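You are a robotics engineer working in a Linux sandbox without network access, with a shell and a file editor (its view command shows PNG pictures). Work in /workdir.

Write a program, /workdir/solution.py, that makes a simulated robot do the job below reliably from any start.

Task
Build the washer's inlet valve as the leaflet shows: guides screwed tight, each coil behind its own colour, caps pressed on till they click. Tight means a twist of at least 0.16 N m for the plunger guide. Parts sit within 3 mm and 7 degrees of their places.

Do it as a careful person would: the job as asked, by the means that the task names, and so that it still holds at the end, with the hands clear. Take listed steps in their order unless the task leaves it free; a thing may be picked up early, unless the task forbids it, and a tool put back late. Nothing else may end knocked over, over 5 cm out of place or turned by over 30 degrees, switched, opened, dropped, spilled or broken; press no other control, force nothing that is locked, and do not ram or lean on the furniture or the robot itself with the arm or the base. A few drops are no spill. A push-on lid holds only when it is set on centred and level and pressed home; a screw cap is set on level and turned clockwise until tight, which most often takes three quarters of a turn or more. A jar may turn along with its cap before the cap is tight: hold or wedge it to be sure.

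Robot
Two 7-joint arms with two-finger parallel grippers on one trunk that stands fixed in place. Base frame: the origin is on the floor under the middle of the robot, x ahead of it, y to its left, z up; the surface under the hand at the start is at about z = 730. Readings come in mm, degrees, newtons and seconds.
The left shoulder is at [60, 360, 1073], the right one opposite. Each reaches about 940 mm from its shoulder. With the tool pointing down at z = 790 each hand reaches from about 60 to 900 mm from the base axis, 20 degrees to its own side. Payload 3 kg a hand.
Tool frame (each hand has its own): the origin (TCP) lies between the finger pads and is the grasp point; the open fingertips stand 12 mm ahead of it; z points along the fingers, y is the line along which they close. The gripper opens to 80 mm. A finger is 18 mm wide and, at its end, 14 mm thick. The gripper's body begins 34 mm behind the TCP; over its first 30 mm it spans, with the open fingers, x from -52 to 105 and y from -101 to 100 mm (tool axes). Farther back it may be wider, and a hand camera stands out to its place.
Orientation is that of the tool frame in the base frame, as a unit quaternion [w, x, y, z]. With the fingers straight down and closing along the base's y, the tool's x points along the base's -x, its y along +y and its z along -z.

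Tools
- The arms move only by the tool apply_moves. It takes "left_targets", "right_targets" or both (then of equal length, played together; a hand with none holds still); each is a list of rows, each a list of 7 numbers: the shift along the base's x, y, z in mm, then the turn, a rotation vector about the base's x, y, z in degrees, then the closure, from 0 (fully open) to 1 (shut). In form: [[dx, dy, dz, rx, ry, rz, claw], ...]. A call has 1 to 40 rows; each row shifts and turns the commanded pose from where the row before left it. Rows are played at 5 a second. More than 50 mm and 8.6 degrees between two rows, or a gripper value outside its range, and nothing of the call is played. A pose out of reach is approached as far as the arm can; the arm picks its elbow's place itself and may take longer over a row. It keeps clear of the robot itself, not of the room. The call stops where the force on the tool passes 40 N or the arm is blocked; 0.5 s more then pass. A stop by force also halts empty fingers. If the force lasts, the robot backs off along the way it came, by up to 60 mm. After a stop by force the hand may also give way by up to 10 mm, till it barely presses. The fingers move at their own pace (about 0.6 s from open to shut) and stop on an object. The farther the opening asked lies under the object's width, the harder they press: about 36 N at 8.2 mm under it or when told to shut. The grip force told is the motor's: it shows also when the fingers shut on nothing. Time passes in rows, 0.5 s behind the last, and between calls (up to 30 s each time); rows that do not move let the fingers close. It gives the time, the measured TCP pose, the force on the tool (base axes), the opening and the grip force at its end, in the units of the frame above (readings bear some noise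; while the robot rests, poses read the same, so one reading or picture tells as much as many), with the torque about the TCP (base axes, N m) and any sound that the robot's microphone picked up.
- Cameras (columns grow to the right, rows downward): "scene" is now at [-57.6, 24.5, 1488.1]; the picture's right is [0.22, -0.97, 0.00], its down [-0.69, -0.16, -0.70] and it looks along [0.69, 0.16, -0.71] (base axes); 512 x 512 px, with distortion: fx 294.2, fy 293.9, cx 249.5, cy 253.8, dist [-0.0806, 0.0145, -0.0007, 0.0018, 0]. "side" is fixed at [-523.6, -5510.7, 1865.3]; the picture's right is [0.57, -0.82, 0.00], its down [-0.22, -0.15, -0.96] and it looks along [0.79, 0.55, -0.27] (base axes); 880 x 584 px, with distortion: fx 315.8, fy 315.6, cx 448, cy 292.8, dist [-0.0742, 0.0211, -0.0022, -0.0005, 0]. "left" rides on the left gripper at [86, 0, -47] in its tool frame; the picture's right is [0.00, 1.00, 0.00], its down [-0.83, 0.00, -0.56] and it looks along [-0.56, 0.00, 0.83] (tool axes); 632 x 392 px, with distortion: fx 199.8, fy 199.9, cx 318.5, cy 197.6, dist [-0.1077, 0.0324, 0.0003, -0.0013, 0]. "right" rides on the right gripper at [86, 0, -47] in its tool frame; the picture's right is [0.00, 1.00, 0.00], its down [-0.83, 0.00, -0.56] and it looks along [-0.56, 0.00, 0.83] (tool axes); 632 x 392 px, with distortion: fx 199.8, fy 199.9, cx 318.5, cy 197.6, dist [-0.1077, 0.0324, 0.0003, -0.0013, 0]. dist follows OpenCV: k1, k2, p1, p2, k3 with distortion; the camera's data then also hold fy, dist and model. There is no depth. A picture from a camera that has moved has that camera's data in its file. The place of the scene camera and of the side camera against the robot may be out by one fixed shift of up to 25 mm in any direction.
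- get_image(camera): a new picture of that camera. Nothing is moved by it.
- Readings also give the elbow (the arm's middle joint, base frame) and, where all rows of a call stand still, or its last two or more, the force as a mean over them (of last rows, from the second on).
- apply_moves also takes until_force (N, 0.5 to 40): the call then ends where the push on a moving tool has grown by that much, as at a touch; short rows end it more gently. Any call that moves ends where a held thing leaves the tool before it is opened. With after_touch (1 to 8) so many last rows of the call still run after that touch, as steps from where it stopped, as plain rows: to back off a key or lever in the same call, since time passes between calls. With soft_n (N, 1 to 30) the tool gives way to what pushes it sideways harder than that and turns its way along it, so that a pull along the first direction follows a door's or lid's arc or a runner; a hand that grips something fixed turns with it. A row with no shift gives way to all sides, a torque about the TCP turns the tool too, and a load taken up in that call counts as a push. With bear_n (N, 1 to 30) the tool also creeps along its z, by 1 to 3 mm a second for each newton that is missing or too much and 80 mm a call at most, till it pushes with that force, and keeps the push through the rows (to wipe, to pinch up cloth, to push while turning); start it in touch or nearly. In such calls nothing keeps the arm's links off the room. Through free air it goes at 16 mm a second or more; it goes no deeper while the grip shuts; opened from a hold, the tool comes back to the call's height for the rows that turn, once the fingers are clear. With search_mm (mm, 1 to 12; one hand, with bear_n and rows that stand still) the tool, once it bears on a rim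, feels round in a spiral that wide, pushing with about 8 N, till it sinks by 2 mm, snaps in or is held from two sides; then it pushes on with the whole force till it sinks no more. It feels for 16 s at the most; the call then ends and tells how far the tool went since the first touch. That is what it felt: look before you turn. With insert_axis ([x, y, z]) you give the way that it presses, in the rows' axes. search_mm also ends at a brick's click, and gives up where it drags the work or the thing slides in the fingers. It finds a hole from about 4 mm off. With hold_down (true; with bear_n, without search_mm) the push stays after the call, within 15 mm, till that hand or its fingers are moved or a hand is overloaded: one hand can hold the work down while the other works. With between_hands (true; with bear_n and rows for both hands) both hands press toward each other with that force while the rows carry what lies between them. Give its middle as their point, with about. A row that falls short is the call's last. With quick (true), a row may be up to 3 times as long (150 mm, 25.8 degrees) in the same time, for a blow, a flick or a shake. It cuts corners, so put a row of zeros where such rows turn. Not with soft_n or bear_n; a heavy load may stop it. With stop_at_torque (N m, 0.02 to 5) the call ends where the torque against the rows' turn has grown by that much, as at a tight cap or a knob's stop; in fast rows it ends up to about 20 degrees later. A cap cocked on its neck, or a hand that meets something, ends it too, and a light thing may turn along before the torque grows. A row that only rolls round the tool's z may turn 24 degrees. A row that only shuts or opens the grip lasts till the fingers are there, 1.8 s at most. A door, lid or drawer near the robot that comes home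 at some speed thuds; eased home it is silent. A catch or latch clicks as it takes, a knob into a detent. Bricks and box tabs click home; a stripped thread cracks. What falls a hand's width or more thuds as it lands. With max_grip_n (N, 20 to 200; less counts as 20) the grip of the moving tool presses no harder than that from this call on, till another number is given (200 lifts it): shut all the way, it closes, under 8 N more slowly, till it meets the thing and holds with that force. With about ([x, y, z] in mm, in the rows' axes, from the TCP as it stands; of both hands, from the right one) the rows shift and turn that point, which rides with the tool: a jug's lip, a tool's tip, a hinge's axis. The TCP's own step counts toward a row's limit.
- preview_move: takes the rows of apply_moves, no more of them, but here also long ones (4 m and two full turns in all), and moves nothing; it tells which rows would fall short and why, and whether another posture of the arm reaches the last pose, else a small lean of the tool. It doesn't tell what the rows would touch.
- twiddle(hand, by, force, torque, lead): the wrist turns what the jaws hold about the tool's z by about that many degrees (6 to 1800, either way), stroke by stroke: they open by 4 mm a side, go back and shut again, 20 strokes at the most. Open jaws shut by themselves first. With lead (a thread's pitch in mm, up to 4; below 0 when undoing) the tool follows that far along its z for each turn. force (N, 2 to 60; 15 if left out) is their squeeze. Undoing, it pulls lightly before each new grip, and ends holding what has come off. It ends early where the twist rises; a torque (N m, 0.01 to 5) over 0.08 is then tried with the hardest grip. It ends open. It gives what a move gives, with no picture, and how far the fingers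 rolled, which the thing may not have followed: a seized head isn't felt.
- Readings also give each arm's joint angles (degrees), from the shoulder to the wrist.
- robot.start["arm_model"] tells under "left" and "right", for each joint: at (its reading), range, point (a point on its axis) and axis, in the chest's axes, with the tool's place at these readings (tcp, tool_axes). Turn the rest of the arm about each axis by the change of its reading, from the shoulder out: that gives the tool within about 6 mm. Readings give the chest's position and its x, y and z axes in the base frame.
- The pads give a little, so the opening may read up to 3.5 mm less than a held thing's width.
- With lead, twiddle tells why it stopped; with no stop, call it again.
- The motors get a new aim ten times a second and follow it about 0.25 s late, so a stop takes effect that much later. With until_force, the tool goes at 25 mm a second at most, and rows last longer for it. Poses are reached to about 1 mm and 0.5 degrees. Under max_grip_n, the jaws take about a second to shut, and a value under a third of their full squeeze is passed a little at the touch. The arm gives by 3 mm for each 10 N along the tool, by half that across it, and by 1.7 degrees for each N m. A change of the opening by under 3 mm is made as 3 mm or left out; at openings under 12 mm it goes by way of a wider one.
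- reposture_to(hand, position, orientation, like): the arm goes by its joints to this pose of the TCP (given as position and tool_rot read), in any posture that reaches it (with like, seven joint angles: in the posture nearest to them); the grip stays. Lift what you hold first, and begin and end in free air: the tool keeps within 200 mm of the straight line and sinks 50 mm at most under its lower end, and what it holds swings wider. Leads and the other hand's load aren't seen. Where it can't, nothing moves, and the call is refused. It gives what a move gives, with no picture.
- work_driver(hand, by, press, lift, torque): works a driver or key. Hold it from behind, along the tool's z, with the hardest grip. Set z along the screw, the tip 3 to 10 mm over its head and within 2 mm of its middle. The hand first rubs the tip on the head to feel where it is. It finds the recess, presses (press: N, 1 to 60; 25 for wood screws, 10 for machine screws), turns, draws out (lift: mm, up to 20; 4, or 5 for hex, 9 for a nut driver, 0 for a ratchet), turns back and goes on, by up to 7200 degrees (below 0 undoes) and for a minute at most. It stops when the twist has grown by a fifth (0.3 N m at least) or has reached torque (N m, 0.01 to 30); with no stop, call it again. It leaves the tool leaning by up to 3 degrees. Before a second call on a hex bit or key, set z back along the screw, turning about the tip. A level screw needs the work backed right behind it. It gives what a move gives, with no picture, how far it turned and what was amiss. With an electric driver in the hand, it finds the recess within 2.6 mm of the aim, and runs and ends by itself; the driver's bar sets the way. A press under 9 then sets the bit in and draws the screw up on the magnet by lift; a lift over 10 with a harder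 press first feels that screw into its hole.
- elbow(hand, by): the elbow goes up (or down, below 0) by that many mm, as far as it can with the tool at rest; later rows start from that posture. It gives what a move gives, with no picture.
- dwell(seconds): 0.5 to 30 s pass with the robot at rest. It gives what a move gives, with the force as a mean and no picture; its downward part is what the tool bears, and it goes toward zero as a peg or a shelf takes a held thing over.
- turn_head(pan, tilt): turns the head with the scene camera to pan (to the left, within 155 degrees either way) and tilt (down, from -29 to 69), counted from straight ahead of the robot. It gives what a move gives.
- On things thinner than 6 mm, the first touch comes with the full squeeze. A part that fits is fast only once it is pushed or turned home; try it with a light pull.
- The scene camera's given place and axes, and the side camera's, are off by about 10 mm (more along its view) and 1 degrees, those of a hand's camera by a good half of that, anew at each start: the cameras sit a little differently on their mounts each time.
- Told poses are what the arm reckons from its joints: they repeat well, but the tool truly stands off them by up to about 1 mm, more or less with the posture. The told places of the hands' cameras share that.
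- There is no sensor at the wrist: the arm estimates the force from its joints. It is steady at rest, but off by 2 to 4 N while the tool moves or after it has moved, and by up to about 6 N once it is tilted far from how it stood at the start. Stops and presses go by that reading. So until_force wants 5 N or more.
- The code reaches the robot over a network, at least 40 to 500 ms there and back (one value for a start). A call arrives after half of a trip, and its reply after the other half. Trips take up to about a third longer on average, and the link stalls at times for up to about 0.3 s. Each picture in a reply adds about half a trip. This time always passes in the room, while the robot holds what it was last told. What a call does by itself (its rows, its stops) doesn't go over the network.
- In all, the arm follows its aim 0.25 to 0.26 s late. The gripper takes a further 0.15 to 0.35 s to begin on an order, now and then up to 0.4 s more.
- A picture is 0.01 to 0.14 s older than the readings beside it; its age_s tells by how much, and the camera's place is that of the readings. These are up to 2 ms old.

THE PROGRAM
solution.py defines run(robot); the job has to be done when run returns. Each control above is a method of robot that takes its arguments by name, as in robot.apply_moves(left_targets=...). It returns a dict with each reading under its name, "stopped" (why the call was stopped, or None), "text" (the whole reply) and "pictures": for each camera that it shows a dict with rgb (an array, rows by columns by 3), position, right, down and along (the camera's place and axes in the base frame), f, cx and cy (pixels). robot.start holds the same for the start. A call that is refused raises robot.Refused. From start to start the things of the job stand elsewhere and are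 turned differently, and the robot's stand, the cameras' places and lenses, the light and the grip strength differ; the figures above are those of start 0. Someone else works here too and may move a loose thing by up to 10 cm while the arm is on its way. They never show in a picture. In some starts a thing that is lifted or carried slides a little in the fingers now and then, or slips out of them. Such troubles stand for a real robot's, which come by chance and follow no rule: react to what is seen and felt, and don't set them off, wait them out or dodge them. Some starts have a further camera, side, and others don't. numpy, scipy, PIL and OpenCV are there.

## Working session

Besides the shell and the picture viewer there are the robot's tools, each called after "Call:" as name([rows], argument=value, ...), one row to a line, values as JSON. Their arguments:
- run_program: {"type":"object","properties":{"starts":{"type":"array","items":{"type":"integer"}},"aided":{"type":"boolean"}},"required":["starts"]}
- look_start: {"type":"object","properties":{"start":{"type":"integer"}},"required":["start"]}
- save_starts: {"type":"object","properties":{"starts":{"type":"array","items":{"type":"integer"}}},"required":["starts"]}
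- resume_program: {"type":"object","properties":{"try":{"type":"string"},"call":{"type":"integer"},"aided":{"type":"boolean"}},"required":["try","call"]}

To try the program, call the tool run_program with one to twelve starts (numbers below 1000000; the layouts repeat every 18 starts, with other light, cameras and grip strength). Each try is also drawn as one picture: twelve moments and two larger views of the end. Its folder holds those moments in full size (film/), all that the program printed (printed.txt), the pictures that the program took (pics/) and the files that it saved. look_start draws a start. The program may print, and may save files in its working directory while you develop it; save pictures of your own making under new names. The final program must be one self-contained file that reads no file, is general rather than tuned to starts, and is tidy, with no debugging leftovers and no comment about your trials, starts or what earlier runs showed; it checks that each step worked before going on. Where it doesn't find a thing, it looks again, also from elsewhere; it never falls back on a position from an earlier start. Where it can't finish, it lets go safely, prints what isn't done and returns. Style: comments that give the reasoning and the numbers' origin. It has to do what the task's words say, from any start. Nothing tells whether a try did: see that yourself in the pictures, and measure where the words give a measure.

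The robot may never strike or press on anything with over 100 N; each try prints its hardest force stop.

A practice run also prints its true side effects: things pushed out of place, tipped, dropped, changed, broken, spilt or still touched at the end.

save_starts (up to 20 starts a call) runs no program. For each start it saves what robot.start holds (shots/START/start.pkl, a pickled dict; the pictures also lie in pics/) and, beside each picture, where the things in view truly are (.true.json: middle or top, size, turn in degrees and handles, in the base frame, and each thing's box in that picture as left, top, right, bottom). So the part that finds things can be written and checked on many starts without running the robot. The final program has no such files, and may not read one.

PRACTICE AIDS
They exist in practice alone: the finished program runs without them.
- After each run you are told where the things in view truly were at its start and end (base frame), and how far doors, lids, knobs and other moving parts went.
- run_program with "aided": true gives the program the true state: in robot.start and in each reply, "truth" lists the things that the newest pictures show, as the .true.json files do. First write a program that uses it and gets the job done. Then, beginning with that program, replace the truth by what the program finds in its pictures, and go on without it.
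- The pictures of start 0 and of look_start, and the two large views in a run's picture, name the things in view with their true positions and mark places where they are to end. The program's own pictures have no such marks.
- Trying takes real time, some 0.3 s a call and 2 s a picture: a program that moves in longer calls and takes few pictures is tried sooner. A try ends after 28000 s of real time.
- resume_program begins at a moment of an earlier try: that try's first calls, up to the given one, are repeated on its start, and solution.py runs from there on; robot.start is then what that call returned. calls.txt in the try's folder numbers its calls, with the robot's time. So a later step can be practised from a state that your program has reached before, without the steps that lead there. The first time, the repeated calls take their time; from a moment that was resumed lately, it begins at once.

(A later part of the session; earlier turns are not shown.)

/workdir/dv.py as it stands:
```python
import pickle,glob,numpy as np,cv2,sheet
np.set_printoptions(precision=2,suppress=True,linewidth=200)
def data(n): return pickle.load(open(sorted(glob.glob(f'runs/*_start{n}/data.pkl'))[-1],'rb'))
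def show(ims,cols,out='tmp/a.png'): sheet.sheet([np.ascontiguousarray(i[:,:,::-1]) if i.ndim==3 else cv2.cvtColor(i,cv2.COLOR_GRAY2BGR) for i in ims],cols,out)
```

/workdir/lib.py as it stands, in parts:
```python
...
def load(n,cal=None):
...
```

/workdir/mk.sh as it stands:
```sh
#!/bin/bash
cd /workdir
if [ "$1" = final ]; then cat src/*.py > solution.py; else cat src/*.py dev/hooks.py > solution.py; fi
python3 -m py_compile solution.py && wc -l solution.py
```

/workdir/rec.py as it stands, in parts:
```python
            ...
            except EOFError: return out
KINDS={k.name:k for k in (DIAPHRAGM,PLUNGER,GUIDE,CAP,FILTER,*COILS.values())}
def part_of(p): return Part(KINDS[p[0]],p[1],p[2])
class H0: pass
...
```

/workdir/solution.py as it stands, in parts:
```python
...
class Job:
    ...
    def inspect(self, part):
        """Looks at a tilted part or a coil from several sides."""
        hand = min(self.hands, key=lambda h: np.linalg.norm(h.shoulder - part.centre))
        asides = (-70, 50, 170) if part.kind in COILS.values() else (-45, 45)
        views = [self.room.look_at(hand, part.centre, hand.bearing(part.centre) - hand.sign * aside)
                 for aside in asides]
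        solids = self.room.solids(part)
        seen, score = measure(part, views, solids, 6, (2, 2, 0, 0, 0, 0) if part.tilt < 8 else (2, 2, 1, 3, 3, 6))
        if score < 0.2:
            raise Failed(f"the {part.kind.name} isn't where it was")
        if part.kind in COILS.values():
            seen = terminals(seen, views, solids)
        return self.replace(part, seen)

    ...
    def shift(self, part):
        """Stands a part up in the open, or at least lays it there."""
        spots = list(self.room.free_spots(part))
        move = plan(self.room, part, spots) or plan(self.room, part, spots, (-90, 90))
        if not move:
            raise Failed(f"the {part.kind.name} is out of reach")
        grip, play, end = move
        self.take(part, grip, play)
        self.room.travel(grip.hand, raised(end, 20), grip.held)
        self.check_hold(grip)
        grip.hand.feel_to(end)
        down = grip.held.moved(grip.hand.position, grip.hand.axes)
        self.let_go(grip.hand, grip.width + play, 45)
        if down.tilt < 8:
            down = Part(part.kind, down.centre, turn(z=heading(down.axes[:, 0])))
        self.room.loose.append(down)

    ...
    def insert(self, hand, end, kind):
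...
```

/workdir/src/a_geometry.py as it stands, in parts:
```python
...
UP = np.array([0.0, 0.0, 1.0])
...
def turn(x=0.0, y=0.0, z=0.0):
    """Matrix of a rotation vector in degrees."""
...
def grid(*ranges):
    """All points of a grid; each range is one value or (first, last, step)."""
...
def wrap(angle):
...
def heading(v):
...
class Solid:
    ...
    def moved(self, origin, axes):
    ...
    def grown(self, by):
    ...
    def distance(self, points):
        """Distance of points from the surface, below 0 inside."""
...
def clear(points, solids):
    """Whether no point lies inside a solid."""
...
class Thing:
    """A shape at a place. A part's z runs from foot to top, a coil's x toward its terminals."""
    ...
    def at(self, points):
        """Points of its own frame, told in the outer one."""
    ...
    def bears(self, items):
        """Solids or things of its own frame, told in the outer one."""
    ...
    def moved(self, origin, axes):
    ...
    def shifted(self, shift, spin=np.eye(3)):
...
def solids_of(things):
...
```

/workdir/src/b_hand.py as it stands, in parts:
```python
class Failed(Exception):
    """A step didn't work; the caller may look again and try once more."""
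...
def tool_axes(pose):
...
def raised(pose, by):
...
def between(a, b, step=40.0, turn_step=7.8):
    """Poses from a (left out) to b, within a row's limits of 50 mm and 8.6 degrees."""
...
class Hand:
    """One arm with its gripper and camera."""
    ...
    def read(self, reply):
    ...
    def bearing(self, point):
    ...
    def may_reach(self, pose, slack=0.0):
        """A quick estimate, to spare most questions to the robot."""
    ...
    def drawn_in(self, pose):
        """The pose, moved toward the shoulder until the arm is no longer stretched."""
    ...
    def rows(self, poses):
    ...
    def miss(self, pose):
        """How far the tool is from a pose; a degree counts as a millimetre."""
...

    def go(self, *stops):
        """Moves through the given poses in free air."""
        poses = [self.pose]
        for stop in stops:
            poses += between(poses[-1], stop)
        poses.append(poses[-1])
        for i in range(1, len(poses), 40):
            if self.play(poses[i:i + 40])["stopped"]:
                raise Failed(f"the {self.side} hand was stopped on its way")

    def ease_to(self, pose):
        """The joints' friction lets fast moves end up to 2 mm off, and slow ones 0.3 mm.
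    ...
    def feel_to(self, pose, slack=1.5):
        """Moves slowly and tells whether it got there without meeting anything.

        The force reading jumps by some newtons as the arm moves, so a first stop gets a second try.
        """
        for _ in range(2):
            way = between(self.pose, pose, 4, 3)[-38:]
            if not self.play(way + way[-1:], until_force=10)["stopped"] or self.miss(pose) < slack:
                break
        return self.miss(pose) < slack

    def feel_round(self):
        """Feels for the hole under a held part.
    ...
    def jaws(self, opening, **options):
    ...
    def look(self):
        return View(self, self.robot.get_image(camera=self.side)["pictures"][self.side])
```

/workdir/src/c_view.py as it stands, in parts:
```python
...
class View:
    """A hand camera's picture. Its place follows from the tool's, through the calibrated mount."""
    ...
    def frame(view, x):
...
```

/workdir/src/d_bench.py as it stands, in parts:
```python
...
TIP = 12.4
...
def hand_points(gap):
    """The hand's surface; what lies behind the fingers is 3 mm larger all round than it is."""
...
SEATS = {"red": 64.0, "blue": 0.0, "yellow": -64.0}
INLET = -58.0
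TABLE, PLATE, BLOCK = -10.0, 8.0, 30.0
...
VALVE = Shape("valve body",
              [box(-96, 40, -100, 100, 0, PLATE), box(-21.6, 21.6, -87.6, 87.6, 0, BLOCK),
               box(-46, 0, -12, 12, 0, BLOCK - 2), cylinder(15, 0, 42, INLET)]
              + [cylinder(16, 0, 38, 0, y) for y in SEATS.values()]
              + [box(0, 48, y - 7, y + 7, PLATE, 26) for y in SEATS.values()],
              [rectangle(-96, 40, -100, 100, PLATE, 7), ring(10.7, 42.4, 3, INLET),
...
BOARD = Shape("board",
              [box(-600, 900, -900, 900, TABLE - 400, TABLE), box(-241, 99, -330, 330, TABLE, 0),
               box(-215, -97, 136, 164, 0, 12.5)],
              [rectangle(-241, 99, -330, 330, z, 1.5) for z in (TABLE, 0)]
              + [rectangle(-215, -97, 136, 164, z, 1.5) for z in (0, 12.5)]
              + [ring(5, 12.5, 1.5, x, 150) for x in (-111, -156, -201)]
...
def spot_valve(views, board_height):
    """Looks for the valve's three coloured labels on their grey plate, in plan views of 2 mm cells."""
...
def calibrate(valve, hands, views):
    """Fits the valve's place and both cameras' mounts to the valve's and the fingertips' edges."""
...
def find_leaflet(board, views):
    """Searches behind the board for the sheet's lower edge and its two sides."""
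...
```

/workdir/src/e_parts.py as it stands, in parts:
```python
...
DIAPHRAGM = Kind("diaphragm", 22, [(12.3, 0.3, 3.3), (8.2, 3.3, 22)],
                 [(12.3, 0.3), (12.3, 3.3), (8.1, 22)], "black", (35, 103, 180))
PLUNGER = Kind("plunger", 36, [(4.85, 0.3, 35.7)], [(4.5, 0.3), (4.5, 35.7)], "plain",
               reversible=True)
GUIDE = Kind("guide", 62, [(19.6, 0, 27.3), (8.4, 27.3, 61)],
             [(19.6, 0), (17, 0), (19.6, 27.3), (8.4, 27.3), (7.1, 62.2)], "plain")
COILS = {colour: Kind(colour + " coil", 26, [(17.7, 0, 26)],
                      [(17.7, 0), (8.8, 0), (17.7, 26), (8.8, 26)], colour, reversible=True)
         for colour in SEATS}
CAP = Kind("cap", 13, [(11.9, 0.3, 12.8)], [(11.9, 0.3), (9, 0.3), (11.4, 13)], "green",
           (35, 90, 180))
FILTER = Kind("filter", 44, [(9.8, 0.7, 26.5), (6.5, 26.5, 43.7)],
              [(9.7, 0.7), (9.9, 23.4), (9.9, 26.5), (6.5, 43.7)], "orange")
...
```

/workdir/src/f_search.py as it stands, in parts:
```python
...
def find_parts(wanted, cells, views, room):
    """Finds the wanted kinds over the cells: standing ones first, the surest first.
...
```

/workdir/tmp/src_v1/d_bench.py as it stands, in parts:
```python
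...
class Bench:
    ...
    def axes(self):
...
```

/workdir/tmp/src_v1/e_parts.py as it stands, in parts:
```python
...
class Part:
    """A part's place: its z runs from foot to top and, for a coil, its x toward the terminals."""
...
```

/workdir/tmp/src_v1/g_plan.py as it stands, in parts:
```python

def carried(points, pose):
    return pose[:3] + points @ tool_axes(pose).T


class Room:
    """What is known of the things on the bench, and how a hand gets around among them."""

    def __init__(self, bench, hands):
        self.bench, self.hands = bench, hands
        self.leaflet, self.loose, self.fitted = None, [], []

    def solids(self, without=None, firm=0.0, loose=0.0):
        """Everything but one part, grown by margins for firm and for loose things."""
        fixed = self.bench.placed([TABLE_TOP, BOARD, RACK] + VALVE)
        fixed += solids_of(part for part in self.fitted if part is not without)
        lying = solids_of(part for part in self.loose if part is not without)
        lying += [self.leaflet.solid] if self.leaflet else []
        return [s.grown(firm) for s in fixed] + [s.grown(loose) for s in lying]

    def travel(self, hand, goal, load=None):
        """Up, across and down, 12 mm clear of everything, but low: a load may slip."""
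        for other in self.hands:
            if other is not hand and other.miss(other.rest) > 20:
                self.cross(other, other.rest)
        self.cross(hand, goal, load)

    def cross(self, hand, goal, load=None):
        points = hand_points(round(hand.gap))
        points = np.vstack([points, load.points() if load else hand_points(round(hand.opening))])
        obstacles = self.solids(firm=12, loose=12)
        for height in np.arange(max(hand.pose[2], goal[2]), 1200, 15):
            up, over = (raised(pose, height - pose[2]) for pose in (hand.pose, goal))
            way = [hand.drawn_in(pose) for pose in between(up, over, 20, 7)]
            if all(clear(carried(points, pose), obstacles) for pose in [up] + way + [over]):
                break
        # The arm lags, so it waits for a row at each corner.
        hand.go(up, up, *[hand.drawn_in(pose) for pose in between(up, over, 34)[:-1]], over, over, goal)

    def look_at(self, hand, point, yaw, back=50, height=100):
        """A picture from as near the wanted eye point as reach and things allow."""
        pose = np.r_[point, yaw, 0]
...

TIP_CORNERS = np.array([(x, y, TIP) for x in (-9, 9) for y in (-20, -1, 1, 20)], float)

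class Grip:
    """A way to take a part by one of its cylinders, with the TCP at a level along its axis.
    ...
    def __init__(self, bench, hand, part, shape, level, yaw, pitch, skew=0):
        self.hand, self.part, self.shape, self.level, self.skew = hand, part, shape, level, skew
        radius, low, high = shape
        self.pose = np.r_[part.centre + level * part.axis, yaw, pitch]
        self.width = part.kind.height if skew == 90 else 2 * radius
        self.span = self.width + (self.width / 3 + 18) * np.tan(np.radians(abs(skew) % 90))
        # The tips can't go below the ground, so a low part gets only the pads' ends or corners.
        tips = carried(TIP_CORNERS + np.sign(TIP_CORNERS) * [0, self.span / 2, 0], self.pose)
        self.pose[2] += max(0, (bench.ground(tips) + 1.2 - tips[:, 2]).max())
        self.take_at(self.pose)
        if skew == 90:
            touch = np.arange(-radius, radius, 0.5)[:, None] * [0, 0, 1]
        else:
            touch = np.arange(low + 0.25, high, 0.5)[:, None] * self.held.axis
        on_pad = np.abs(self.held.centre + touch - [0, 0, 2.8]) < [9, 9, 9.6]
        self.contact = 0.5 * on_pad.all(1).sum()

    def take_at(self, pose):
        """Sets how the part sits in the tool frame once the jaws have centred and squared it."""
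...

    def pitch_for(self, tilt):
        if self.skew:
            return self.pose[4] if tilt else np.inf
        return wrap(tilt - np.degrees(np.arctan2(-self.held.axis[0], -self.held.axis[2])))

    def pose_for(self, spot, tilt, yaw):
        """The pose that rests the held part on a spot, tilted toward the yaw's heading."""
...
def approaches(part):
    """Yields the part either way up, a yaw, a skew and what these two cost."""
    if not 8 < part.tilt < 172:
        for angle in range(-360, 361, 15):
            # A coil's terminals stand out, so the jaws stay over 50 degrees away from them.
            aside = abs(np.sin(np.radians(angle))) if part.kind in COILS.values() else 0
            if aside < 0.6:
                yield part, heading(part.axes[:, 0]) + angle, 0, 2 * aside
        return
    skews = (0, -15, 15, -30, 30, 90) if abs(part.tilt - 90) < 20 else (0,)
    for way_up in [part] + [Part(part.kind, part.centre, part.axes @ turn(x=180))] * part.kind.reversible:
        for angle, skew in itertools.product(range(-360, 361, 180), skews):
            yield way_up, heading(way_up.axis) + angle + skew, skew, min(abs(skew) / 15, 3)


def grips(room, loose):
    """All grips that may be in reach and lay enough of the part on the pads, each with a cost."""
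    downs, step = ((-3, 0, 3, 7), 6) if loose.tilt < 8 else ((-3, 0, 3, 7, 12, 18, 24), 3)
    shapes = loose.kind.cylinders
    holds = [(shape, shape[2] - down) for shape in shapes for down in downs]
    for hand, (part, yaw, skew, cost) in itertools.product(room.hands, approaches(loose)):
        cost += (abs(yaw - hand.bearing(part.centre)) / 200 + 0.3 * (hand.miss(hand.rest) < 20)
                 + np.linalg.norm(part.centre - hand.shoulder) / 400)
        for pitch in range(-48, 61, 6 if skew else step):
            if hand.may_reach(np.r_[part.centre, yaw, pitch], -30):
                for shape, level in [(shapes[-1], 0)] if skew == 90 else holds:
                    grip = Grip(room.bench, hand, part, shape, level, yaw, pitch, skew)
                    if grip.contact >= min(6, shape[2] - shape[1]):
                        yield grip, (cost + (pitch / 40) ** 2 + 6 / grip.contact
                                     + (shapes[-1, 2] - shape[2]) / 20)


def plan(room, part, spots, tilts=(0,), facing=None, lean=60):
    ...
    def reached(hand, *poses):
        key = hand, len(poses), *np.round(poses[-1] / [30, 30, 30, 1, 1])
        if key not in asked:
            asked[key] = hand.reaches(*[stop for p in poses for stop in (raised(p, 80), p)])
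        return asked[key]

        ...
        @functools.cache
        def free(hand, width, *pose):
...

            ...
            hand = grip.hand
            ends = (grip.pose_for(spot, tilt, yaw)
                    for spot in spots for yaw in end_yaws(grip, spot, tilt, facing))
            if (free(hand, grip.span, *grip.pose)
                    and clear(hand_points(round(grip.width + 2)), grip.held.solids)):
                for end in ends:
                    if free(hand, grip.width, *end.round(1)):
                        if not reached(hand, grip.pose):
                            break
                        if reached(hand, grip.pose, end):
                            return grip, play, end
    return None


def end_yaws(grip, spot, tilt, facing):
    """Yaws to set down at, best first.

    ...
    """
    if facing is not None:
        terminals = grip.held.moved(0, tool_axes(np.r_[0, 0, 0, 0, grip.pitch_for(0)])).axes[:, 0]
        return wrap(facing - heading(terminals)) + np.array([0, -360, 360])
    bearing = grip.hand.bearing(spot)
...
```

```bash
cd /workdir && python3 - <<'EOF'
b=open('src/b_hand.py').read().replace('between(self.pose, pose, 4, 3)[-38:]','between(self.pose, pose, 4, 3)')
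open('src/b_hand.py','w').write(b)
g=open('src/g_plan.py').read()
g=g[g.index('TIP_CORNERS ='):]
g=g.replace('.centre','.origin').replace('Part(','Thing(').replace('Grip(room.bench,','Grip(room,').replace('def __init__(self, bench, hand','def __init__(self, room, hand').replace('bench.ground','room.ground')
g=g.replace("terminals = grip.held.moved(0, tool_axes(np.r_[0, 0, 0, 0, grip.pitch_for(0)])).axes[:, 0]\n        return wrap(facing - heading(terminals)) + np.array([0, -360, 360])",
 "upright = grip.held.moved(0, tool_axes([0, 0, 0, 0, grip.pitch_for(0)]))\n        return wrap(facing - upright.yaw) + np.array([0, -360, 360])").replace("heading(part.axes[:, 0])","part.yaw")
head='''

def carried(points, pose):
    return pose[:3] + points @ tool_axes(pose).T


class Room:
    """What is known of the things on the table, and how a hand gets around among them."""

    def __init__(self, valve, hands):
        self.hands, self.valve = hands, valve
        self.board, self.leaflet = Thing(BOARD, valve.origin, valve.axes), None
        # Fitted parts are kept in the valve's frame, by their steps: the valve isn't fixed.
        self.loose, self.fitted = [], {}

    def assembly(self, without=None):
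        parts = [part for step, part in self.fitted.items() if step is not without]
        return self.valve.solids + solids_of(self.valve.bears(parts))

    def solids(self, without=None, firm=0.0, loose=0.0):
        """Everything but one loose part or step, grown by margins for firm and for loose things."""
        things = [thing for thing in self.loose + [self.leaflet] if thing not in (None, without)]
        return ([solid.grown(firm) for solid in self.board.solids + self.assembly(without)]
                + [solid.grown(loose) for solid in solids_of(things)])

    def ground(self, points):
        """Height of what a loose part would rest on: table, board, rack or base plate."""
        height = np.zeros(len(points))
        for solid in self.board.solids + self.valve.solids[:1]:
            over = solid.distance(points * [1, 1, 0] + solid.centre * UP) < 0
            height[over] = np.maximum(height[over], solid.centre[2] + solid.half[2])
        return height

    def park(self, but=None):
        for hand in self.hands:
            if hand is not but and not hand.resting():
                self.cross(hand, hand.rest)

    def travel(self, hand, goal, load=None):
        self.park(but=hand)
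        self.cross(hand, goal, load)

    def cross(self, hand, goal, load=None):
        """Up, across and down, 12 mm clear of everything, but low: a load may slip."""
        points = np.vstack([hand_points(round(hand.gap)),
                            load.at(load.kind.points) if load else hand_points(round(hand.opening))])
        obstacles = self.solids(firm=12, loose=12)
        for height in np.arange(max(hand.pose[2], goal[2]), 1200, 15):
            up, over = (raised(pose, height - pose[2]) for pose in (hand.pose, goal))
            way = [hand.drawn_in(pose) for pose in between(up, over, 20, 7)]
            if all(clear(carried(points, pose), obstacles) for pose in [up] + way + [over]):
                break
        # The arm lags, so it waits for a row at each corner.
        way = [hand.drawn_in(pose) for pose in between(up, over, 34)[:-1]]
        hand.go(up, up, *way, over, over, goal)

    def look_at(self, hand, point, yaw, back=50, height=100):
        """A picture from as near the wanted eye point as reach and things allow."""
        pose = np.r_[point, yaw, 0]
        pose[:3] += turn(z=yaw) @ [-back, 0, height] - tool_axes(pose) @ hand.eye
        pose, obstacles = hand.drawn_in(pose), self.solids(firm=12, loose=12)
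        while not clear(carried(hand_points(round(hand.opening)), pose), obstacles):
            pose = hand.drawn_in(raised(pose, 8))
        self.travel(hand, pose)
        return hand.look()

    def look_round(self, point, asides, back=50, height=100):
        """Pictures of a point from several sides, by the hand that is out unless it is far."""
        hand = min(self.hands, key=lambda h: np.linalg.norm(h.shoulder - point) + 60 * h.resting())
        return [self.look_at(hand, point, hand.bearing(point) - hand.sign * aside, back, height)
                for aside in asides]

    def free_spots(self, part):
        """Three places on the board with room for a hand all round, if possible in reach of both."""
        cells = self.board.at(grid((-215, 75, 10), (-305, 305, 10), 0))
        others = self.solids(without=part)[2:]
        space = np.min([solid.distance(cells + 8 * UP) for solid in others], axis=0)
        stretch = np.array([max(hand.stretch(np.r_[cell + 40 * UP, 0, 0]) for hand in self.hands)
                            for cell in cells])
        score = (np.minimum(space, 65) - 0.3 * np.maximum(stretch - 690, 0)
                 - 0.02 * np.linalg.norm(cells - part.origin, axis=1))
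        score[space < part.kind.size + 5] = -np.inf
        for _ in range(3):
            spot = cells[score.argmax()]
            score[np.linalg.norm(cells - spot, axis=1) < 50] = -np.inf
            yield spot

    def reaches(self, hand, *stops):
        """The robot won't let a hand through the other arm, so that one makes way first."""
        self.park(but=hand)
        return hand.reaches(*stops)

    def stroke(self, point, opening, angle, between_jaws=()):
        """A hand and its poses at a point, for the longest free clockwise turn up to the angle."""
        points, obstacles = hand_points(round(opening)), self.solids(firm=1, loose=5)
        strokes, most = [], angle // 8 + 1
        for hand, pitch in itertools.product(self.hands, (0, -6, 6, -12, 12, -18, 18)):
            poses = [np.r_[point, yaw, pitch] for yaw in range(240, -241, -8)]
            for free, run in itertools.groupby(poses, lambda pose: hand.may_reach(pose, 4)
                                               and clear(carried(points, pose), obstacles)):
                if free:
                    run = list(run)
                    run = run[max(0, len(run) - most) // 2:][:most]
                    merit = (len(run) / most / (1 + abs(pitch) / 12) - 0.1 * hand.resting()
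                             - hand.stretch(run[len(run) // 2]) / 3000)
                    strokes.append((merit, hand, run))
        for _, hand, run in sorted(strokes, key=lambda stroke: -stroke[0]):
            if len(run) > min(most - 1, 3) and self.reaches(hand, raised(run[0], 40), run[0], run[-1]):
                return hand, run
        raise Failed("no hand has room at the valve")


'''.replace(', between_jaws=()','')
g=g.replace('0.3 * (hand.miss(hand.rest) < 20)','0.3 * hand.resting()').replace('asked[key] = hand.reaches(*[stop','asked[key] = room.reaches(hand, *[stop')
open('src/g_plan.py','w').write(head+g)
b=open('src/b_hand.py').read()
b=b.replace('''    def go(self''','''    def resting(self):
        return self.miss(self.rest) < 20

    def go(self''')
open('src/b_hand.py','w').write(b)
EOF
cat > src/h_job.py <<'EOF'


class Step:
    """One of the leaflet's steps, in the valve's frame.

    foot is the height at which the part ends, mouth that of the rim or stem which it meets first,
    and proud how much higher it stands when it is only set on.
    """

    def __init__(self, kind, x, y, foot, mouth, proud=0.0):
        self.kind, self.entry, self.proud = kind, mouth - foot - proud, proud
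        self.home = Thing(kind, (x, y, foot + kind.height / 2))
        self.spot = np.array([x, y, foot + proud])
        self.name = f"{kind.name} at the " + (
            "inlet" if x else next(colour for colour in SEATS if SEATS[colour] == y) + " seat")
        self.done, self.failures = False, 0


# The guide's thread is three turns long.
THREAD, PITCH = 6.0, 2.0


def leaflet_steps():
    seats = SEATS.values()
    return ([Step(DIAPHRAGM, 0, y, 30, 38) for y in seats]
            + [Step(PLUNGER, 0, y, 41, 52) for y in seats]
            + [Step(GUIDE, 0, y, 30, 77, THREAD) for y in seats]
            + [Step(COILS[colour], 0, y, 57, 92) for colour, y in SEATS.items()]
            + [Step(CAP, 0, y, 83.5, 92, 1) for y in seats] + [Step(FILTER, INLET, 0, 14, 42)])


# Ways to picture a hand's half of the table: its turn, the eye's height, and the rows and columns
# that it looks at. The later ones see behind things and farther out.
SWEEPS = [(0, 235, (-230, -100, 30), (90, 290)),
          (-80, 190, (-240, -80, 80), (30, 230, 430)),
          (80, 190, (-200, -40, 120), (0, 250, 500))]


class Job:
    def __init__(self, robot):
        self.robot, self.steps = robot, leaflet_steps()
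        self.hands = [Hand(robot, "left"), Hand(robot, "right")]
        self.room, self.grip = None, None

    # Looking

    def set_up(self):
        """Finds the valve and calibrates the cameras on it; gives the pictures taken."""
        valve = spot_valve([View(hand, self.robot.start["pictures"][hand.side])
                            for hand in self.hands], 740.0)
        if not valve:
            raise Failed("the valve body isn't in sight")
        self.room, views, middle = Room(valve, self.hands), [], valve.at([-25, 0, BLOCK])
        for hand in self.hands:
            for aside, hand.opening in ((-60, 55), (60, 30)):
                views.append(self.room.look_at(hand, middle, hand.bearing(middle) + aside, 70, 175))
            views += self.sweep(hand, *SWEEPS[0])
        self.room = Room(calibrate(valve, self.hands, views), self.hands)
        return views

    def sweep(self, hand, yaw, height, rows, columns):
        hand.opening = 80
        points = [self.room.board.at([x, hand.sign * y, 0])
                  for i, y in enumerate(columns) for x in rows[::(-1) ** i]]
        return [self.room.look_at(hand, point, hand.sign * yaw, 0.4 * height, height)
                for point in points]

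    def locate_valve(self, views, solids=()):
        """The valve stands loose on the board, and work on it shifts it by some millimetres."""
        room = self.room
        views = sorted(views, key=lambda view: np.linalg.norm(view.eye - room.valve.origin))[:4]
        valve = room.valve.shifted((room.board.origin - room.valve.origin) * UP)
        solids = room.solids() + list(solids)
        solids = solids[len(BOARD.solids) + len(VALVE.solids):]
        seen, score = measure(valve, views, solids, (2, 2, 1, 0, 0, 1), (8, 8, 0), (0, 0, 5))
        if score < 0.45 and (valve := spot_valve(views, valve.origin[2])):
            seen, score = measure(valve, views, [], (2, 2, 1, 0, 0, 1), (12, 12, 0), (0, 0, 5))
        if score < 0.4:
            raise Failed("the valve body isn't where it was")
        room.valve = seen

    def search(self, views):
        """Finds the loose parts in the pictures; tells whether all are there."""
        room = self.room
        cells = room.board.at(grid((-268, 280, 3), (-650, 650, 3), 0))
        cells[:, 2] = room.ground(cells)
        wanted = [step.kind for step in self.steps if step not in room.fitted]
        room.loose = find_parts(wanted, cells, views, room)
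        return len(room.loose) == len(wanted)

    def survey(self, views=None):
        """Looks over the table, and again from other sides while a part is missing or in doubt."""
        room, checked = self.room, []
        for sweep in SWEEPS:
            if not views or sweep is not SWEEPS[0]:
                views = (views or []) + [v for hand in self.hands for v in self.sweep(hand, *sweep)]
            if sweep is SWEEPS[0]:
                self.locate_valve(views)
                room.leaflet = find_leaflet(room.board, views)
            for _ in range(3):
                complete = self.search(views)
                doubted = [part.origin for part in room.loose if part.score < 0.48 and all(
                    np.linalg.norm(part.origin - point) > 25 for point in checked)]
                if not doubted:
                    break
                checked += doubted
                views += [view for point in doubted for view in room.look_round(point, (-50, 50))]
            if complete:
                break

    def replace(self, old, *new):
        self.room.loose = [part for part in self.room.loose if part is not old] + list(new)

    def inspect(self, part):
        """A tilted part or a coil has to be seen from several sides before it can be taken."""
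        coil = part.kind in COILS.values() and part.tilt < 8
        views = self.room.look_round(part.origin, (-70, 50, 170) if coil else (-45, 45))
        solids = self.room.solids(part)
        if part.tilt < 8:
            seen, score = measure(part, views, solids, STANDING, (6, 6, 0))
        else:
            seen, score = measure(part, views, solids, LYING, (8, 8, 0), (0, 0, 16))
        if score < 0.28:
            raise Failed(f"the {part.kind.name} isn't where it was")
        if coil:
            seen = turned_to_terminals(seen, views, solids)
        self.replace(part, seen)
        return seen

    def gauge(self, step, views):
        """How far the step's part stands over its place, or None if it isn't seen there."""
        self.locate_valve(views)
        home, = self.room.valve.bears([step.home])
        solids = self.room.solids(step)
        seen, score = measure(home.shifted(step.proud / 2 * UP), views, solids,
                              (0.4, 0.4, 2, 1.5, 1.5, 0), (0, 0, step.proud / 2 + 3))
        off = seen.origin - home.origin
        if score < 0.35 or np.hypot(*off[:2]) > 2 or seen.tilt > 5 or off[2] > step.proud + 2:
            return None
        if step.kind in COILS.values() and len(views) > 1:
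            if abs(wrap(turned_to_terminals(seen, views, solids).yaw - home.yaw)) > 4.5:
                return None
        return off[2]

    def confirm(self, step, hand=None):
        """Checks a part on the valve with the hand that is there; in doubt, from several sides."""
        coil = step.kind in COILS.values()
        height = self.gauge(step, [hand.look()]) if hand and not coil else None
        if height is None:
            point = self.room.valve.at(step.home.origin)
            height = self.gauge(step, self.room.look_round(point, (60, 170) if coil else (-45, 45), 60))
        if height is None:
            self.room.fitted.pop(step, None)
            raise Failed(f"the {step.name} isn't in its place")
        self.room.fitted[step] = step.home.shifted(min(max(height, 0), step.proud) * UP)
        return height

    # Handling

    def in_hand(self, grip, view, reach):
        """The held part in the tool frame, as a picture shows it."""
        seen, score = measure(grip.held.moved(view.position, view.axes), [view], [],
                              (1.5, 0, 1.5, 0, 3, 0), (reach, 0, reach), (0, 2 * reach, 0), view.axes)
        return seen.moved(-view.axes.T @ view.position, view.axes.T), score

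    def take(self, part, grip, play):
        hand, room, name = grip.hand, self.room, part.kind.name
        hand.opening = min(grip.span + play, 80)
        room.travel(hand, raised(grip.pose, 42))
        seen, score = measure(grip.part, [hand.look()], room.solids(part), (1, 1, 0, 0, 0, 0), (4, 4, 0))
        if score < 0.25:
            raise Failed(f"the {name} isn't where it was")
        grip.pose[:3] += seen.origin - grip.part.origin
        grip.part = seen
        hand.ease_to(raised(grip.pose, 26))
        if not hand.feel_to(grip.pose):
            raise Failed(f"the fingers met something beside the {name}")
        grip.take_at(hand.pose)
        hand.jaws(0, max_grip_n=200)
        if not grip.holds():
            raise Failed(f"the jaws didn't close on the {name}")
        self.replace(part)
        self.grip, grip.play = grip, play
        grip.first_sight, _ = self.in_hand(grip, hand.look(), 2)

    def carry(self, grip, goal):
        """Carries the held part and allows for a slide in the fingers; gives the picture taken.

        One picture misjudges the part's distance by up to 4 mm, but by the same each time. So
        only the change since the grip counts, and only beyond its scatter of 1 mm and 2 degrees.
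        """
        self.room.travel(grip.hand, goal, grip.held)
        view = grip.hand.look()
        seen, score = self.in_hand(grip, view, 8)
        if not grip.holds() or score < 0.25:
            raise Failed(f"the {grip.part.kind.name} has slipped")
        slide, swing = seen.origin - grip.first_sight.origin, seen.axes @ grip.first_sight.axes.T
        if np.linalg.norm(slide) > 1.2 or abs(swing[0, 2]) > np.radians(2):
            grip.held, grip.first_sight = grip.held.shifted(slide, swing), seen
        return view

    def let_go(self, rise):
        grip, self.grip = self.grip, None
        grip.hand.jaws(grip.width + grip.play)
        grip.hand.go(raised(grip.hand.pose, rise))

    def shift(self, part):
        """Stands a part up in the open, or at least lays it there."""
        spots = list(self.room.free_spots(part))
        move = plan(self.room, part, spots) or plan(self.room, part, spots, (-90, 90))
        if not move:
            raise Failed(f"the {part.kind.name} is out of reach")
        grip, play, place = move
        hand = grip.hand
        self.take(part, grip, play)
        self.carry(grip, raised(grip.pose_for(*place), 22))
        end = grip.pose_for(*place)
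        hand.ease_to(raised(end, 8))
        hand.feel_to(raised(end, -0.5))
        down = grip.held.moved(hand.position, hand.axes)
        self.let_go(45)
        if not place[1]:
            down = Thing(part.kind, [*down.origin[:2], place[0][2] + part.kind.height / 2], turn(z=down.yaw))
        self.room.loose.append(down)

    def fetch(self, step):
        """Takes a part for the step, in a grip that can set it in; gives the yaw for that."""
        room, spot = self.room, self.room.valve.at(step.spot)
        facing = room.valve.yaw if step.kind in COILS.values() else None
        for _ in range(5):
            parts = [part for part in room.loose if part.kind is step.kind]
            if not parts:
                raise Failed(f"no {step.kind.name} is in sight")
            part = min(parts, key=lambda p: np.linalg.norm(p.origin - spot) + 10 * p.tilt)
            if part.tilt >= 8 or facing is not None:
                part = self.inspect(part)
            if part.tilt < 8 and (move := plan(room, part, [spot], facing=facing, lean=20)):
                grip, play, (_, _, yaw) = move
                self.take(part, grip, play)
                return yaw
            self.shift(part)
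        raise Failed(f"the {step.kind.name} can't be brought to its place")

    def mount(self, step):
        room, yaw = self.room, self.fetch(step)
        grip, hand, valve_yaw = self.grip, self.grip.hand, room.valve.yaw

        def end():
            return grip.pose_for(room.valve.at(step.spot), 0, yaw + room.valve.yaw - valve_yaw)

        for last_try in (False, True):
            view = self.carry(grip, raised(end(), step.entry + 16))
            self.locate_valve([view], grip.held.moved(hand.position, hand.axes).solids)
            hand.ease_to(raised(end(), step.entry + 3))
            if hand.feel_to(end()):
                break
            if last_try:
                hand.feel_round()
                if not hand.feel_to(np.r_[hand.pose[:2], end()[2:]], slack=2):
                    raise Failed(f"the {step.name} didn't go in")
        self.let_go(step.entry + 25)
        room.fitted[step] = step.home.shifted(step.proud * UP)
        self.confirm(step, hand)

    # Fastening

    def spin(self, step, angle):
        """Runs a guide down by its tube, which slips in the lightest grip once the seal is met."""
        radius, _, top = GUIDE.cylinders[1]
        point = self.room.valve.at(step.home.origin + (top - 7) * UP)
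        hand, run = self.room.stroke(point, 2 * radius + 10, 240)
        hand.opening = 2 * radius + 10

        def poses():
            # The hand follows the thread down and leans on it with 0.5 mm, under 2 N.
            left = [angle - 40 - (run[0][3] - pose[3]) for pose in run]
            return [raised(pose, np.clip(PITCH * a / 360, 0, THREAD) - 0.5) for pose, a in zip(run, left)]

        self.room.travel(hand, raised(poses()[0], 34))
        hand.ease_to(raised(poses()[0], 20))
        if not hand.feel_to(poses()[0]):
            raise Failed(f"the fingers met something beside the {step.name}")
        while True:
            run = run[:int(angle // 8) + 2]
            hand.jaws(0, max_grip_n=20)
            if abs(hand.gap - 2 * radius) > 3:
                raise Failed(f"the jaws didn't close on the {step.name}")
            stopped = hand.play(poses(), stop_at_torque=0.3)["stopped"]
            hand.jaws(2 * radius + 10)
            angle -= run[0][3] - hand.pose[3]
            if stopped or angle < 8:
                break
            hand.go(poses()[0])
        hand.go(raised(hand.pose, 30))
        return self.confirm(step, hand)

    def tighten(self, step):
        """Turns a guide by its nut, and tells whether the twist rose to 0.22 N m.

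        The reading wanders by up to 0.1 N m, and the seal takes about 13 degrees to squeeze. So
        these follow; the nut slips in the lightest grip at 0.4 N m, which spares the thread.
        """
        radius, _, top = GUIDE.cylinders[0]
        point = self.room.valve.at(step.home.origin + (top + 7) * UP)
        hand, run = self.room.stroke(point, 2 * radius + 8, 64)
        hand.opening = 2 * radius + 8
        self.room.travel(hand, raised(run[0], 30))
        hand.ease_to(raised(run[0], 16))
        if not hand.feel_to(run[0]):
            raise Failed(f"the fingers met something beside the {step.name}")
        hand.jaws(0, max_grip_n=20)
        way = between(run[0], run[-1], turn_step=2)
        tight = abs(hand.gap - 2 * radius) < 3 and "torque" in str(
            hand.play(way[:-7], stop_at_torque=0.22)["stopped"])
        if tight:
            hand.play([pose for pose in way if pose[3] < hand.pose[3]][:7])
        hand.jaws(2 * radius + 8)
        hand.go(raised(hand.pose, 50))
        return self.confirm(step, hand) < 1.5 and tight

    def screw(self, step):
        height = self.room.fitted[step].origin[2] - step.home.origin[2]
        # A guide that has just been set on needs its whole thread; a picture is less exact.
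        angle = 360 * (THREAD if height > THREAD - 1.5 else height) / PITCH + 40
        for _ in range(4):
            height = self.spin(step, angle)
            if height < 1.2 and self.tighten(step):
                return
            angle = 360 * np.clip(height, 0, THREAD) / PITCH + 120
        raise Failed(f"the {step.name} doesn't get tight")

    def press(self, step):
        """Presses a cap with the shut fingertips; push fits take up to 25 N."""
        top = self.room.valve.at(step.home.origin + CAP.height / 2 * UP)
        hand, (pose,) = self.room.stroke(top + (TIP + 6) * UP, 0, 0)
        # Of a leaning hand, the tips' lower edge goes over the cap's middle.
        pose[:3] = top - tool_axes(pose) @ [-9 * np.sign(pose[4]), 0, TIP]
        hand.opening = 0
        self.room.travel(hand, raised(pose, 20))
        hand.ease_to(raised(pose, 5))
        for force in (28, 35):
            reply = hand.play(between(hand.pose, raised(pose, -18), 1), until_force=force)
            if clicked := any(sound in reply["text"] for sound in ("snap", "click")):
                break
        hand.opening = 40
        hand.go(raised(hand.pose, 35))
        if self.confirm(step, hand) > 2 or not clicked:
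            raise Failed(f"the {step.name} didn't click")

    # The whole

    def recover(self):
        """Puts a held part back where it was taken, and frees the hands."""
        grip = self.grip
        if grip and grip.holds():
            self.room.travel(grip.hand, raised(grip.pose, 25), grip.held)
            grip.hand.feel_to(grip.pose)
        self.grip = None
        for hand in self.hands:
            if not hand.resting():
                hand.jaws(hand.gap + 10 if hand.opening == 0 else hand.opening)
                hand.go(raised(hand.pose, 50))

    def perform(self, step):
        if step not in self.room.fitted:
            self.mount(step)
        if step.kind is GUIDE:
            self.screw(step)
        if step.kind is CAP:
            self.press(step)
        step.done = True

    def work(self):
        self.survey(self.set_up())
        for step in self.steps:
            while not step.done:
                try:
                    if step.failures:
                        self.recover()
                        self.survey()
                    self.perform(step)
                except (Failed, self.robot.Refused) as failure:
                    print(f"{step.name}: {failure}")
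                    step.failures += 1
                    if step.failures > 3:
                        return


def run(robot):
    job = Job(robot)
    job.work()
    job.recover()
    job.room.park()
EOF
python3 - <<'EOF'
g=open('/workdir/src/g_plan.py').read()
g=g.replace('''    def pitch_for(''','''    def holds(self):
        """The pads give, so the opening reads up to 3.5 mm under the width."""
        return abs(self.hand.gap - self.width) < 3.5

    def pitch_for(''')
old=g[g.index('            ends = (grip.pose_for'):g.index('    return None')]
g=g.replace(old,'''            if (free(hand, grip.span, *grip.pose)
                    and clear(hand_points(round(grip.width + 2)), grip.held.solids)):
                for place in [(spot, tilt, yaw) for spot in spots
                              for yaw in end_yaws(grip, spot, tilt, facing)]:
                    end = grip.pose_for(*place)
                    if free(hand, grip.width, *end.round(1)):
                        if not reached(hand, grip.pose):
                            break
                        if reached(hand, grip.pose, end):
                            return grip, play, place
''')
open('/workdir/src/g_plan.py','w').write(g)
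EOF
cat > dev/hooks.py <<'EOF'

# ---------------- dev hooks ----------------
import pickle,time,traceback,re,os
np.set_printoptions(precision=1,suppress=True,linewidth=250)
LOG=open('log.txt','w');ST=dict(truth=[],clock=0,n=0,job=None)
def log(*a): _print(f"[{ST['n']} {ST['clock']:.0f}s]",*a,file=LOG,flush=True)
class Proxy:
    def __init__(s,r): s.r=r;s.start=r.start;s.Refused=r.Refused
    def __getattr__(s,name):
        def f(**k):
            o=getattr(s.r,name)(**k);ST['n']+=1
            if 'clock' in o: ST['clock']=o['clock']
            if name=='get_image': ST['truth']=o.get('truth') or []
            if name=='preview_move' and 'fall short' in o['text']: log('  preview',o['text'][:200].replace('\n',' '))
            if name in('apply_moves','reposture_to','elbow'):
                side=k.get('hand') or ('left' if 'left_targets' in k else 'right');opt={a:b for a,b in k.items() if 'targets' not in a and a!='max_grip_n'}
                extra=[l[:200] for l in o['text'].split('\n') if l and not l.startswith(('left_','right_','chest','clock','head ','head:','stopped','stops so')) and 'joints allow' not in l and 'played' not in l[:40]]
                with open('moves.txt','a') as m: _print(ST['n'],ST['clock'],side[0],len(k.get(side+'_targets',[])),opt,o[side+'_position'],o[side+'_finger_gap'],o[side+'_force'],o[side+'_moment'],o[side+'_joint angles'],file=m)
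                if o['stopped'] or extra or 'bear_n' in opt or name!='apply_moves':
                    log('  ',side[0],name[:5],opt,'z',o[side+'_position'][2],'gap',o[side+'_finger_gap'],'F',o[side+'_force'],'M',o[side+'_moment'],'STOP '+re.sub(r'stopped in row|\(\w+ hand\): |; the commanded.*','',o['stopped'])[:150] if o['stopped'] else '',extra or '')
            return o
        return f
def kind_of(name):
    for k,K in (('cap',CAP),('guide',GUIDE),('plunger',PLUNGER),*[(c+' coil',k) for c,k in COILS.items()],('filter',FILTER),('diaphragm',DIAPHRAGM),('valve body',VALVE)):
        if k in name: return K
def true_centre(t):
    c=np.array(t['centre'],float)
    if 'valve body' in t['name']: return c+turn(z=t['yaw']+90)@[23.5,0,-21]
    return c-2.5*turn(z=t['yaw'])[:,1] if 'coil' in t['name'] and 'cap' not in t['name'] else c
def nearest(part,truth=None):
    T=[t for t in (ST['truth'] if truth is None else truth) if kind_of(t['name']) is part.kind]
    return min(T,key=lambda t:np.linalg.norm(true_centre(t)-part.origin)) if T else None
def vs(part,truth=None):
    t=nearest(part,truth)
    return f"err {part.origin-true_centre(t)} tilt {part.tilt:.0f}/{t['tilt']} head {heading(part.axis) if part.tilt>8 else part.yaw-90:.0f}/{t['yaw']:.0f}" if t else ''
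_vi=View.__init__
def vinit(s,hand,pic):
    _vi(s,hand,pic);s.truth=ST['truth'];s.raw=cv2.imencode('.png',pic['rgb'][:,:,::-1])[1];s.meta={k:v for k,v in pic.items() if k!='rgb'};s.n=ST['n']
View.__init__=vinit
def pv(v): return dict(side=v.hand.side,position=v.position,axes=v.axes,gap=v.gap,png=v.raw,meta=v.meta,truth=v.truth,n=v.n,eye=v.hand.eye,eye_axes=v.hand.eye_axes)
def pp(p): return (p.kind.name,p.origin,p.axes)
def ps(S): return [(s.centre,s.half,s.axes) for s in S]
def record(**k):
    with open('rec.pkl','ab') as f: pickle.dump(k,f)
_measure=measure
def measure(part,views,solids,*a,**k):
    seen,score=_measure(part,views,solids,*a,**k);st=traceback.extract_stack();who=st[-2].name
    T=[t for v in views for t in v.truth]
    d=seen.origin-part.origin
    if who=='in_hand': d=d@views[0].axes;who+='-'+st[-3].name
    ang=wrap(seen.yaw-part.yaw) if part.kind is VALVE else np.degrees(np.arccos(min(1,seen.axis@part.axis)))
    log(f'  {who} {part.kind.name} v{len(views)} sc {score:.2f} moved {d} {ang:.1f}',vs(seen,T))
    record(what=who,part=pp(part),seen=pp(seen),views=[pv(v) for v in views],solids=ps(solids),n=ST['n'],args=a)
    return seen,score
_search=Job.search
def search(s,views,*a,**k):
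    t0=time.process_time();out=_search(s,views,*a,**k);R=s.room;T=[t for v in views for t in v.truth];loc=lambda p:(p-R.board.origin)@R.board.axes
    log('search',len(R.loose),'fitted',len(R.fitted),f'views {len(views)} {time.process_time()-t0:.0f}s','valve',R.valve.origin,round(R.valve.yaw,2),'leaflet',loc(R.leaflet.origin),round(R.leaflet.yaw,1))
    for p in R.loose:
        t=nearest(p,T)
        if p.score<.5 or p.tilt>8 or t and np.linalg.norm(true_centre(t)-p.origin)>2.5: log('    ',p.kind.name,loc(p.origin),f'{p.score:.2f} tilt {p.tilt:.0f}',vs(p,T))
    record(what='search',views=[pv(v) for v in views],board=pp(R.board),valve=pp(R.valve),leaflet=pp(R.leaflet),fitted=[pp(p) for p in R.fitted.values()],loose=[pp(p) for p in R.loose],n=ST['n'])
    return out
Job.search=search
_plan=plan
def plan(room,part,*a,**k):
    t0=time.process_time();m=_plan(room,part,*a,**k)
    log('plan',part.kind.name,(part.origin-room.board.origin)@room.board.axes,f'{time.process_time()-t0:.0f}s',m and f'{m[0].hand.side} {m[0].pose[3:]} -> {m[0].pose_for(*m[2])[3:]} lv {m[0].level:.0f} c {m[0].contact} skew {m[0].skew} play {m[1]} q {np.round(m[0].hand.reply[m[0].hand.side+"_joint angles"]).astype(int)}')
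    return m
_terminals=turned_to_terminals
def turned_to_terminals(coil,views,solids):
    out=_terminals(coil,views,solids);log('  terminals',round(out.yaw),vs(out,[t for v in views for t in v.truth]));return out
_stroke=Room.stroke
def stroke(s,*a):
    t0=time.process_time();h,run=_stroke(s,*a);log('stroke',h.side,run[0][3:],run[-1][3:],f'{time.process_time()-t0:.0f}s');return h,run
Room.stroke=stroke
_run=run
_print=print
def print(*a,**k):
    log('PRINT',*a)
    _print(*a,**k)
def run(robot):
    try: _run(Proxy(robot))
    except Exception: log(traceback.format_exc());raise
    log('end')
EOF
python3 -c "
import json;print([t for t in json.load(open('/workdir/shots/0/pics/000_right.true.json')) if 'valve' in t['name']])" 2>&1 | cut -c1-900; ./mk.sh
```

```text
Traceback (most recent call last):
  File "<string>", line 2, in <module>
    import json;print([t for t in json.load(open('/workdir/shots/0/pics/000_right.true.json')) if 'valve' in t['name']])
                                                                                                             ~^^^^^^^^
TypeError: string indices must be integers, not 'str'
1607 solution.py
```

```bash
cd /workdir && wc -l src/*.py && python3 -c "
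import json;d=json.load(open('/workdir/shots/0/pics/000_right.true.json'));print(d.keys());print([t for t in d['things'] if 'valve' in t['name']])" 2>&1 | cut -c1-900
cat > lib.py <<'EOF'
import glob,pickle,types,time,sys
exec(''.join(open(f).read() for f in sorted(glob.glob('/workdir/src/*.py'))))
from dv import data,show
STARTS=[0,1,2]+list(range(21,36))
class FakeRobot:
    def __init__(s,start): s.start=start
def mkview(hand,v):
    hand.position,hand.axes,hand.gap=v['position'],v['axes'],v['gap'];w=View(hand,v['pic']);w.raw=v['pic']['rgb'];w.tag=v.get('tag');w.truth=v.get('truth');return w
def load(n,cal=None):
    d=data(n);H={s:Hand(FakeRobot(d['start']),s) for s in('left','right')}
    S=[]
    for s,h in H.items(): w=View(h,d['start']['pictures'][s]);w.raw=d['start']['pictures'][s]['rgb'];S.append(w)
    V=[mkview(H[v['side']],v) for v in d['views']]
    if cal:
        for s,h in H.items(): h.eye,h.eye_axes=cal[n][s][:2]
    return d,H,S,V
def draw(view,pix,crop=None,k=2.,cols=None):
    x0,y0,x1,y1=crop or (0,0,*view.size)
    x0,y0,x1,y1=map(int,(x0,y0,x1,y1))
    im=cv2.warpAffine(view.raw,np.float32([[k,0,(.5-x0)*k-.5],[0,k,(.5-y0)*k-.5]]),(int((x1-x0)*k),int((y1-y0)*k)),flags=cv2.INTER_CUBIC)
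    for i,u in enumerate(pix): cv2.circle(im,tuple(np.round(((u-[x0,y0]+.5)*k-.5)*16).astype(int)),8,(0,255,0) if cols is None else cols[i],-1,shift=4)
    return im
def kind_of(name):
    for k,K in (('cap',CAP),('guide',GUIDE),('plunger',PLUNGER),*[(c+' coil',k) for c,k in COILS.items()],('filter',FILTER),('diaphragm',DIAPHRAGM)):
        if k in name: return K
def truths(V):
    T={}
    for v in V:
        for t in [t for t in v.truth or [] if kind_of(t['name'])]: T[(t['name'],tuple(np.round(np.array(t['centre'])/1)))]=t
    return list(T.values())
def true_part(t):
    K=kind_of(t['name']);c=np.array(t['centre'],float)
    if K in COILS.values(): return Thing(K,c-2.5*turn(z=t['yaw'])[:,1],turn(z=t['yaw']+90))
    return Thing(K,c)
CAL=pickle.load(open('/workdir/tmp/cal1.pkl','rb'))
def scene(n):
    d,H,S,V=load(n,CAL);o,y=CAL[n]['bench'];return Room(Thing(VALVE,o,turn(z=y)),list(H.values())),V,truths(V)
EOF
sed -i 's/KINDS={k.name:k for k in (/KINDS={k.name:k for k in (VALVE,BOARD,LEAFLET,/; s/return Part(/return Thing(/' rec.py
cat > tmp/cal2.py <<'EOF'
import sys;sys.path.insert(0,'.')
from lib import *
for n in list(map(int,sys.argv[1:])) or STARTS:
    d,H,S,V=load(n);t0=time.time();v=spot_valve(S,740.);t1=time.time()
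    if n==0: print([x.tag for x in V])
    sub=[0,1,5,6,7,8,9,10];W=[V[i] for i in sub]+[V[i+11] for i in sub]
    c=calibrate(v,list(H.values()),W)
    print(n,v.origin,c.origin-CAL[n]['bench'][0],round(c.yaw,2),[h.eye-CAL[n][s][0] for s,h in H.items()],f'{t1-t0:.0f} {time.time()-t1:.0f}',flush=True)
EOF
python3 tmp/cal2.py 0 1 2 21 22 23
```

```text
  180 src/a_geometry.py
  165 src/b_hand.py
  165 src/c_view.py
  143 src/d_bench.py
   86 src/e_parts.py
  142 src/f_search.py
  248 src/g_plan.py
  393 src/h_job.py
 1522 total
dict_keys(['time_s', 'things'])
[]
['cal', 'cal', 'cal', 'cal', 'cal', 'survey', 'survey', 'survey', 'survey', 'survey', 'survey', 'cal', 'cal', 'cal', 'cal', 'cal', 'survey', 'survey', 'survey', 'survey', 'survey', 'survey']
0 [745. 127. 740.] [-0.14  0.02  0.15] 0.04 [array([-0.02,  0.01, -0.09]), array([ 0.09, -0.06,  0.02])] 2 2
1 [791.  83. 740.] [-0.04 -0.08 -0.03] 0.0 [array([ 0.06,  0.01, -0.05]), array([ 0.09,  0.08, -0.02])] 2 2
2 [645.  75. 740.] [-0.03 -0.2   0.06] -0.0 [array([0.05, 0.21, 0.12]), array([ 0.05,  0.05, -0.  ])] 2 2
21 [693. -19. 740.] [-0.33 -0.02  0.01] 0.0 [array([-0.07,  0.1 , -0.19]), array([-0.07, -0.04, -0.17])] 2 2
22 [735.  35. 740.] [ 0.02 -0.05 -0.13] -0.03 [array([ 0.05,  0.02, -0.02]), array([-0.04, -0.06,  0.08])] 2 2
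23 [743.  63. 740.] [ 0.4  -0.29  0.03] 0.08 [array([0.12, 0.09, 0.26]), array([ 0.16, -0.05,  0.28])] 2 2
```

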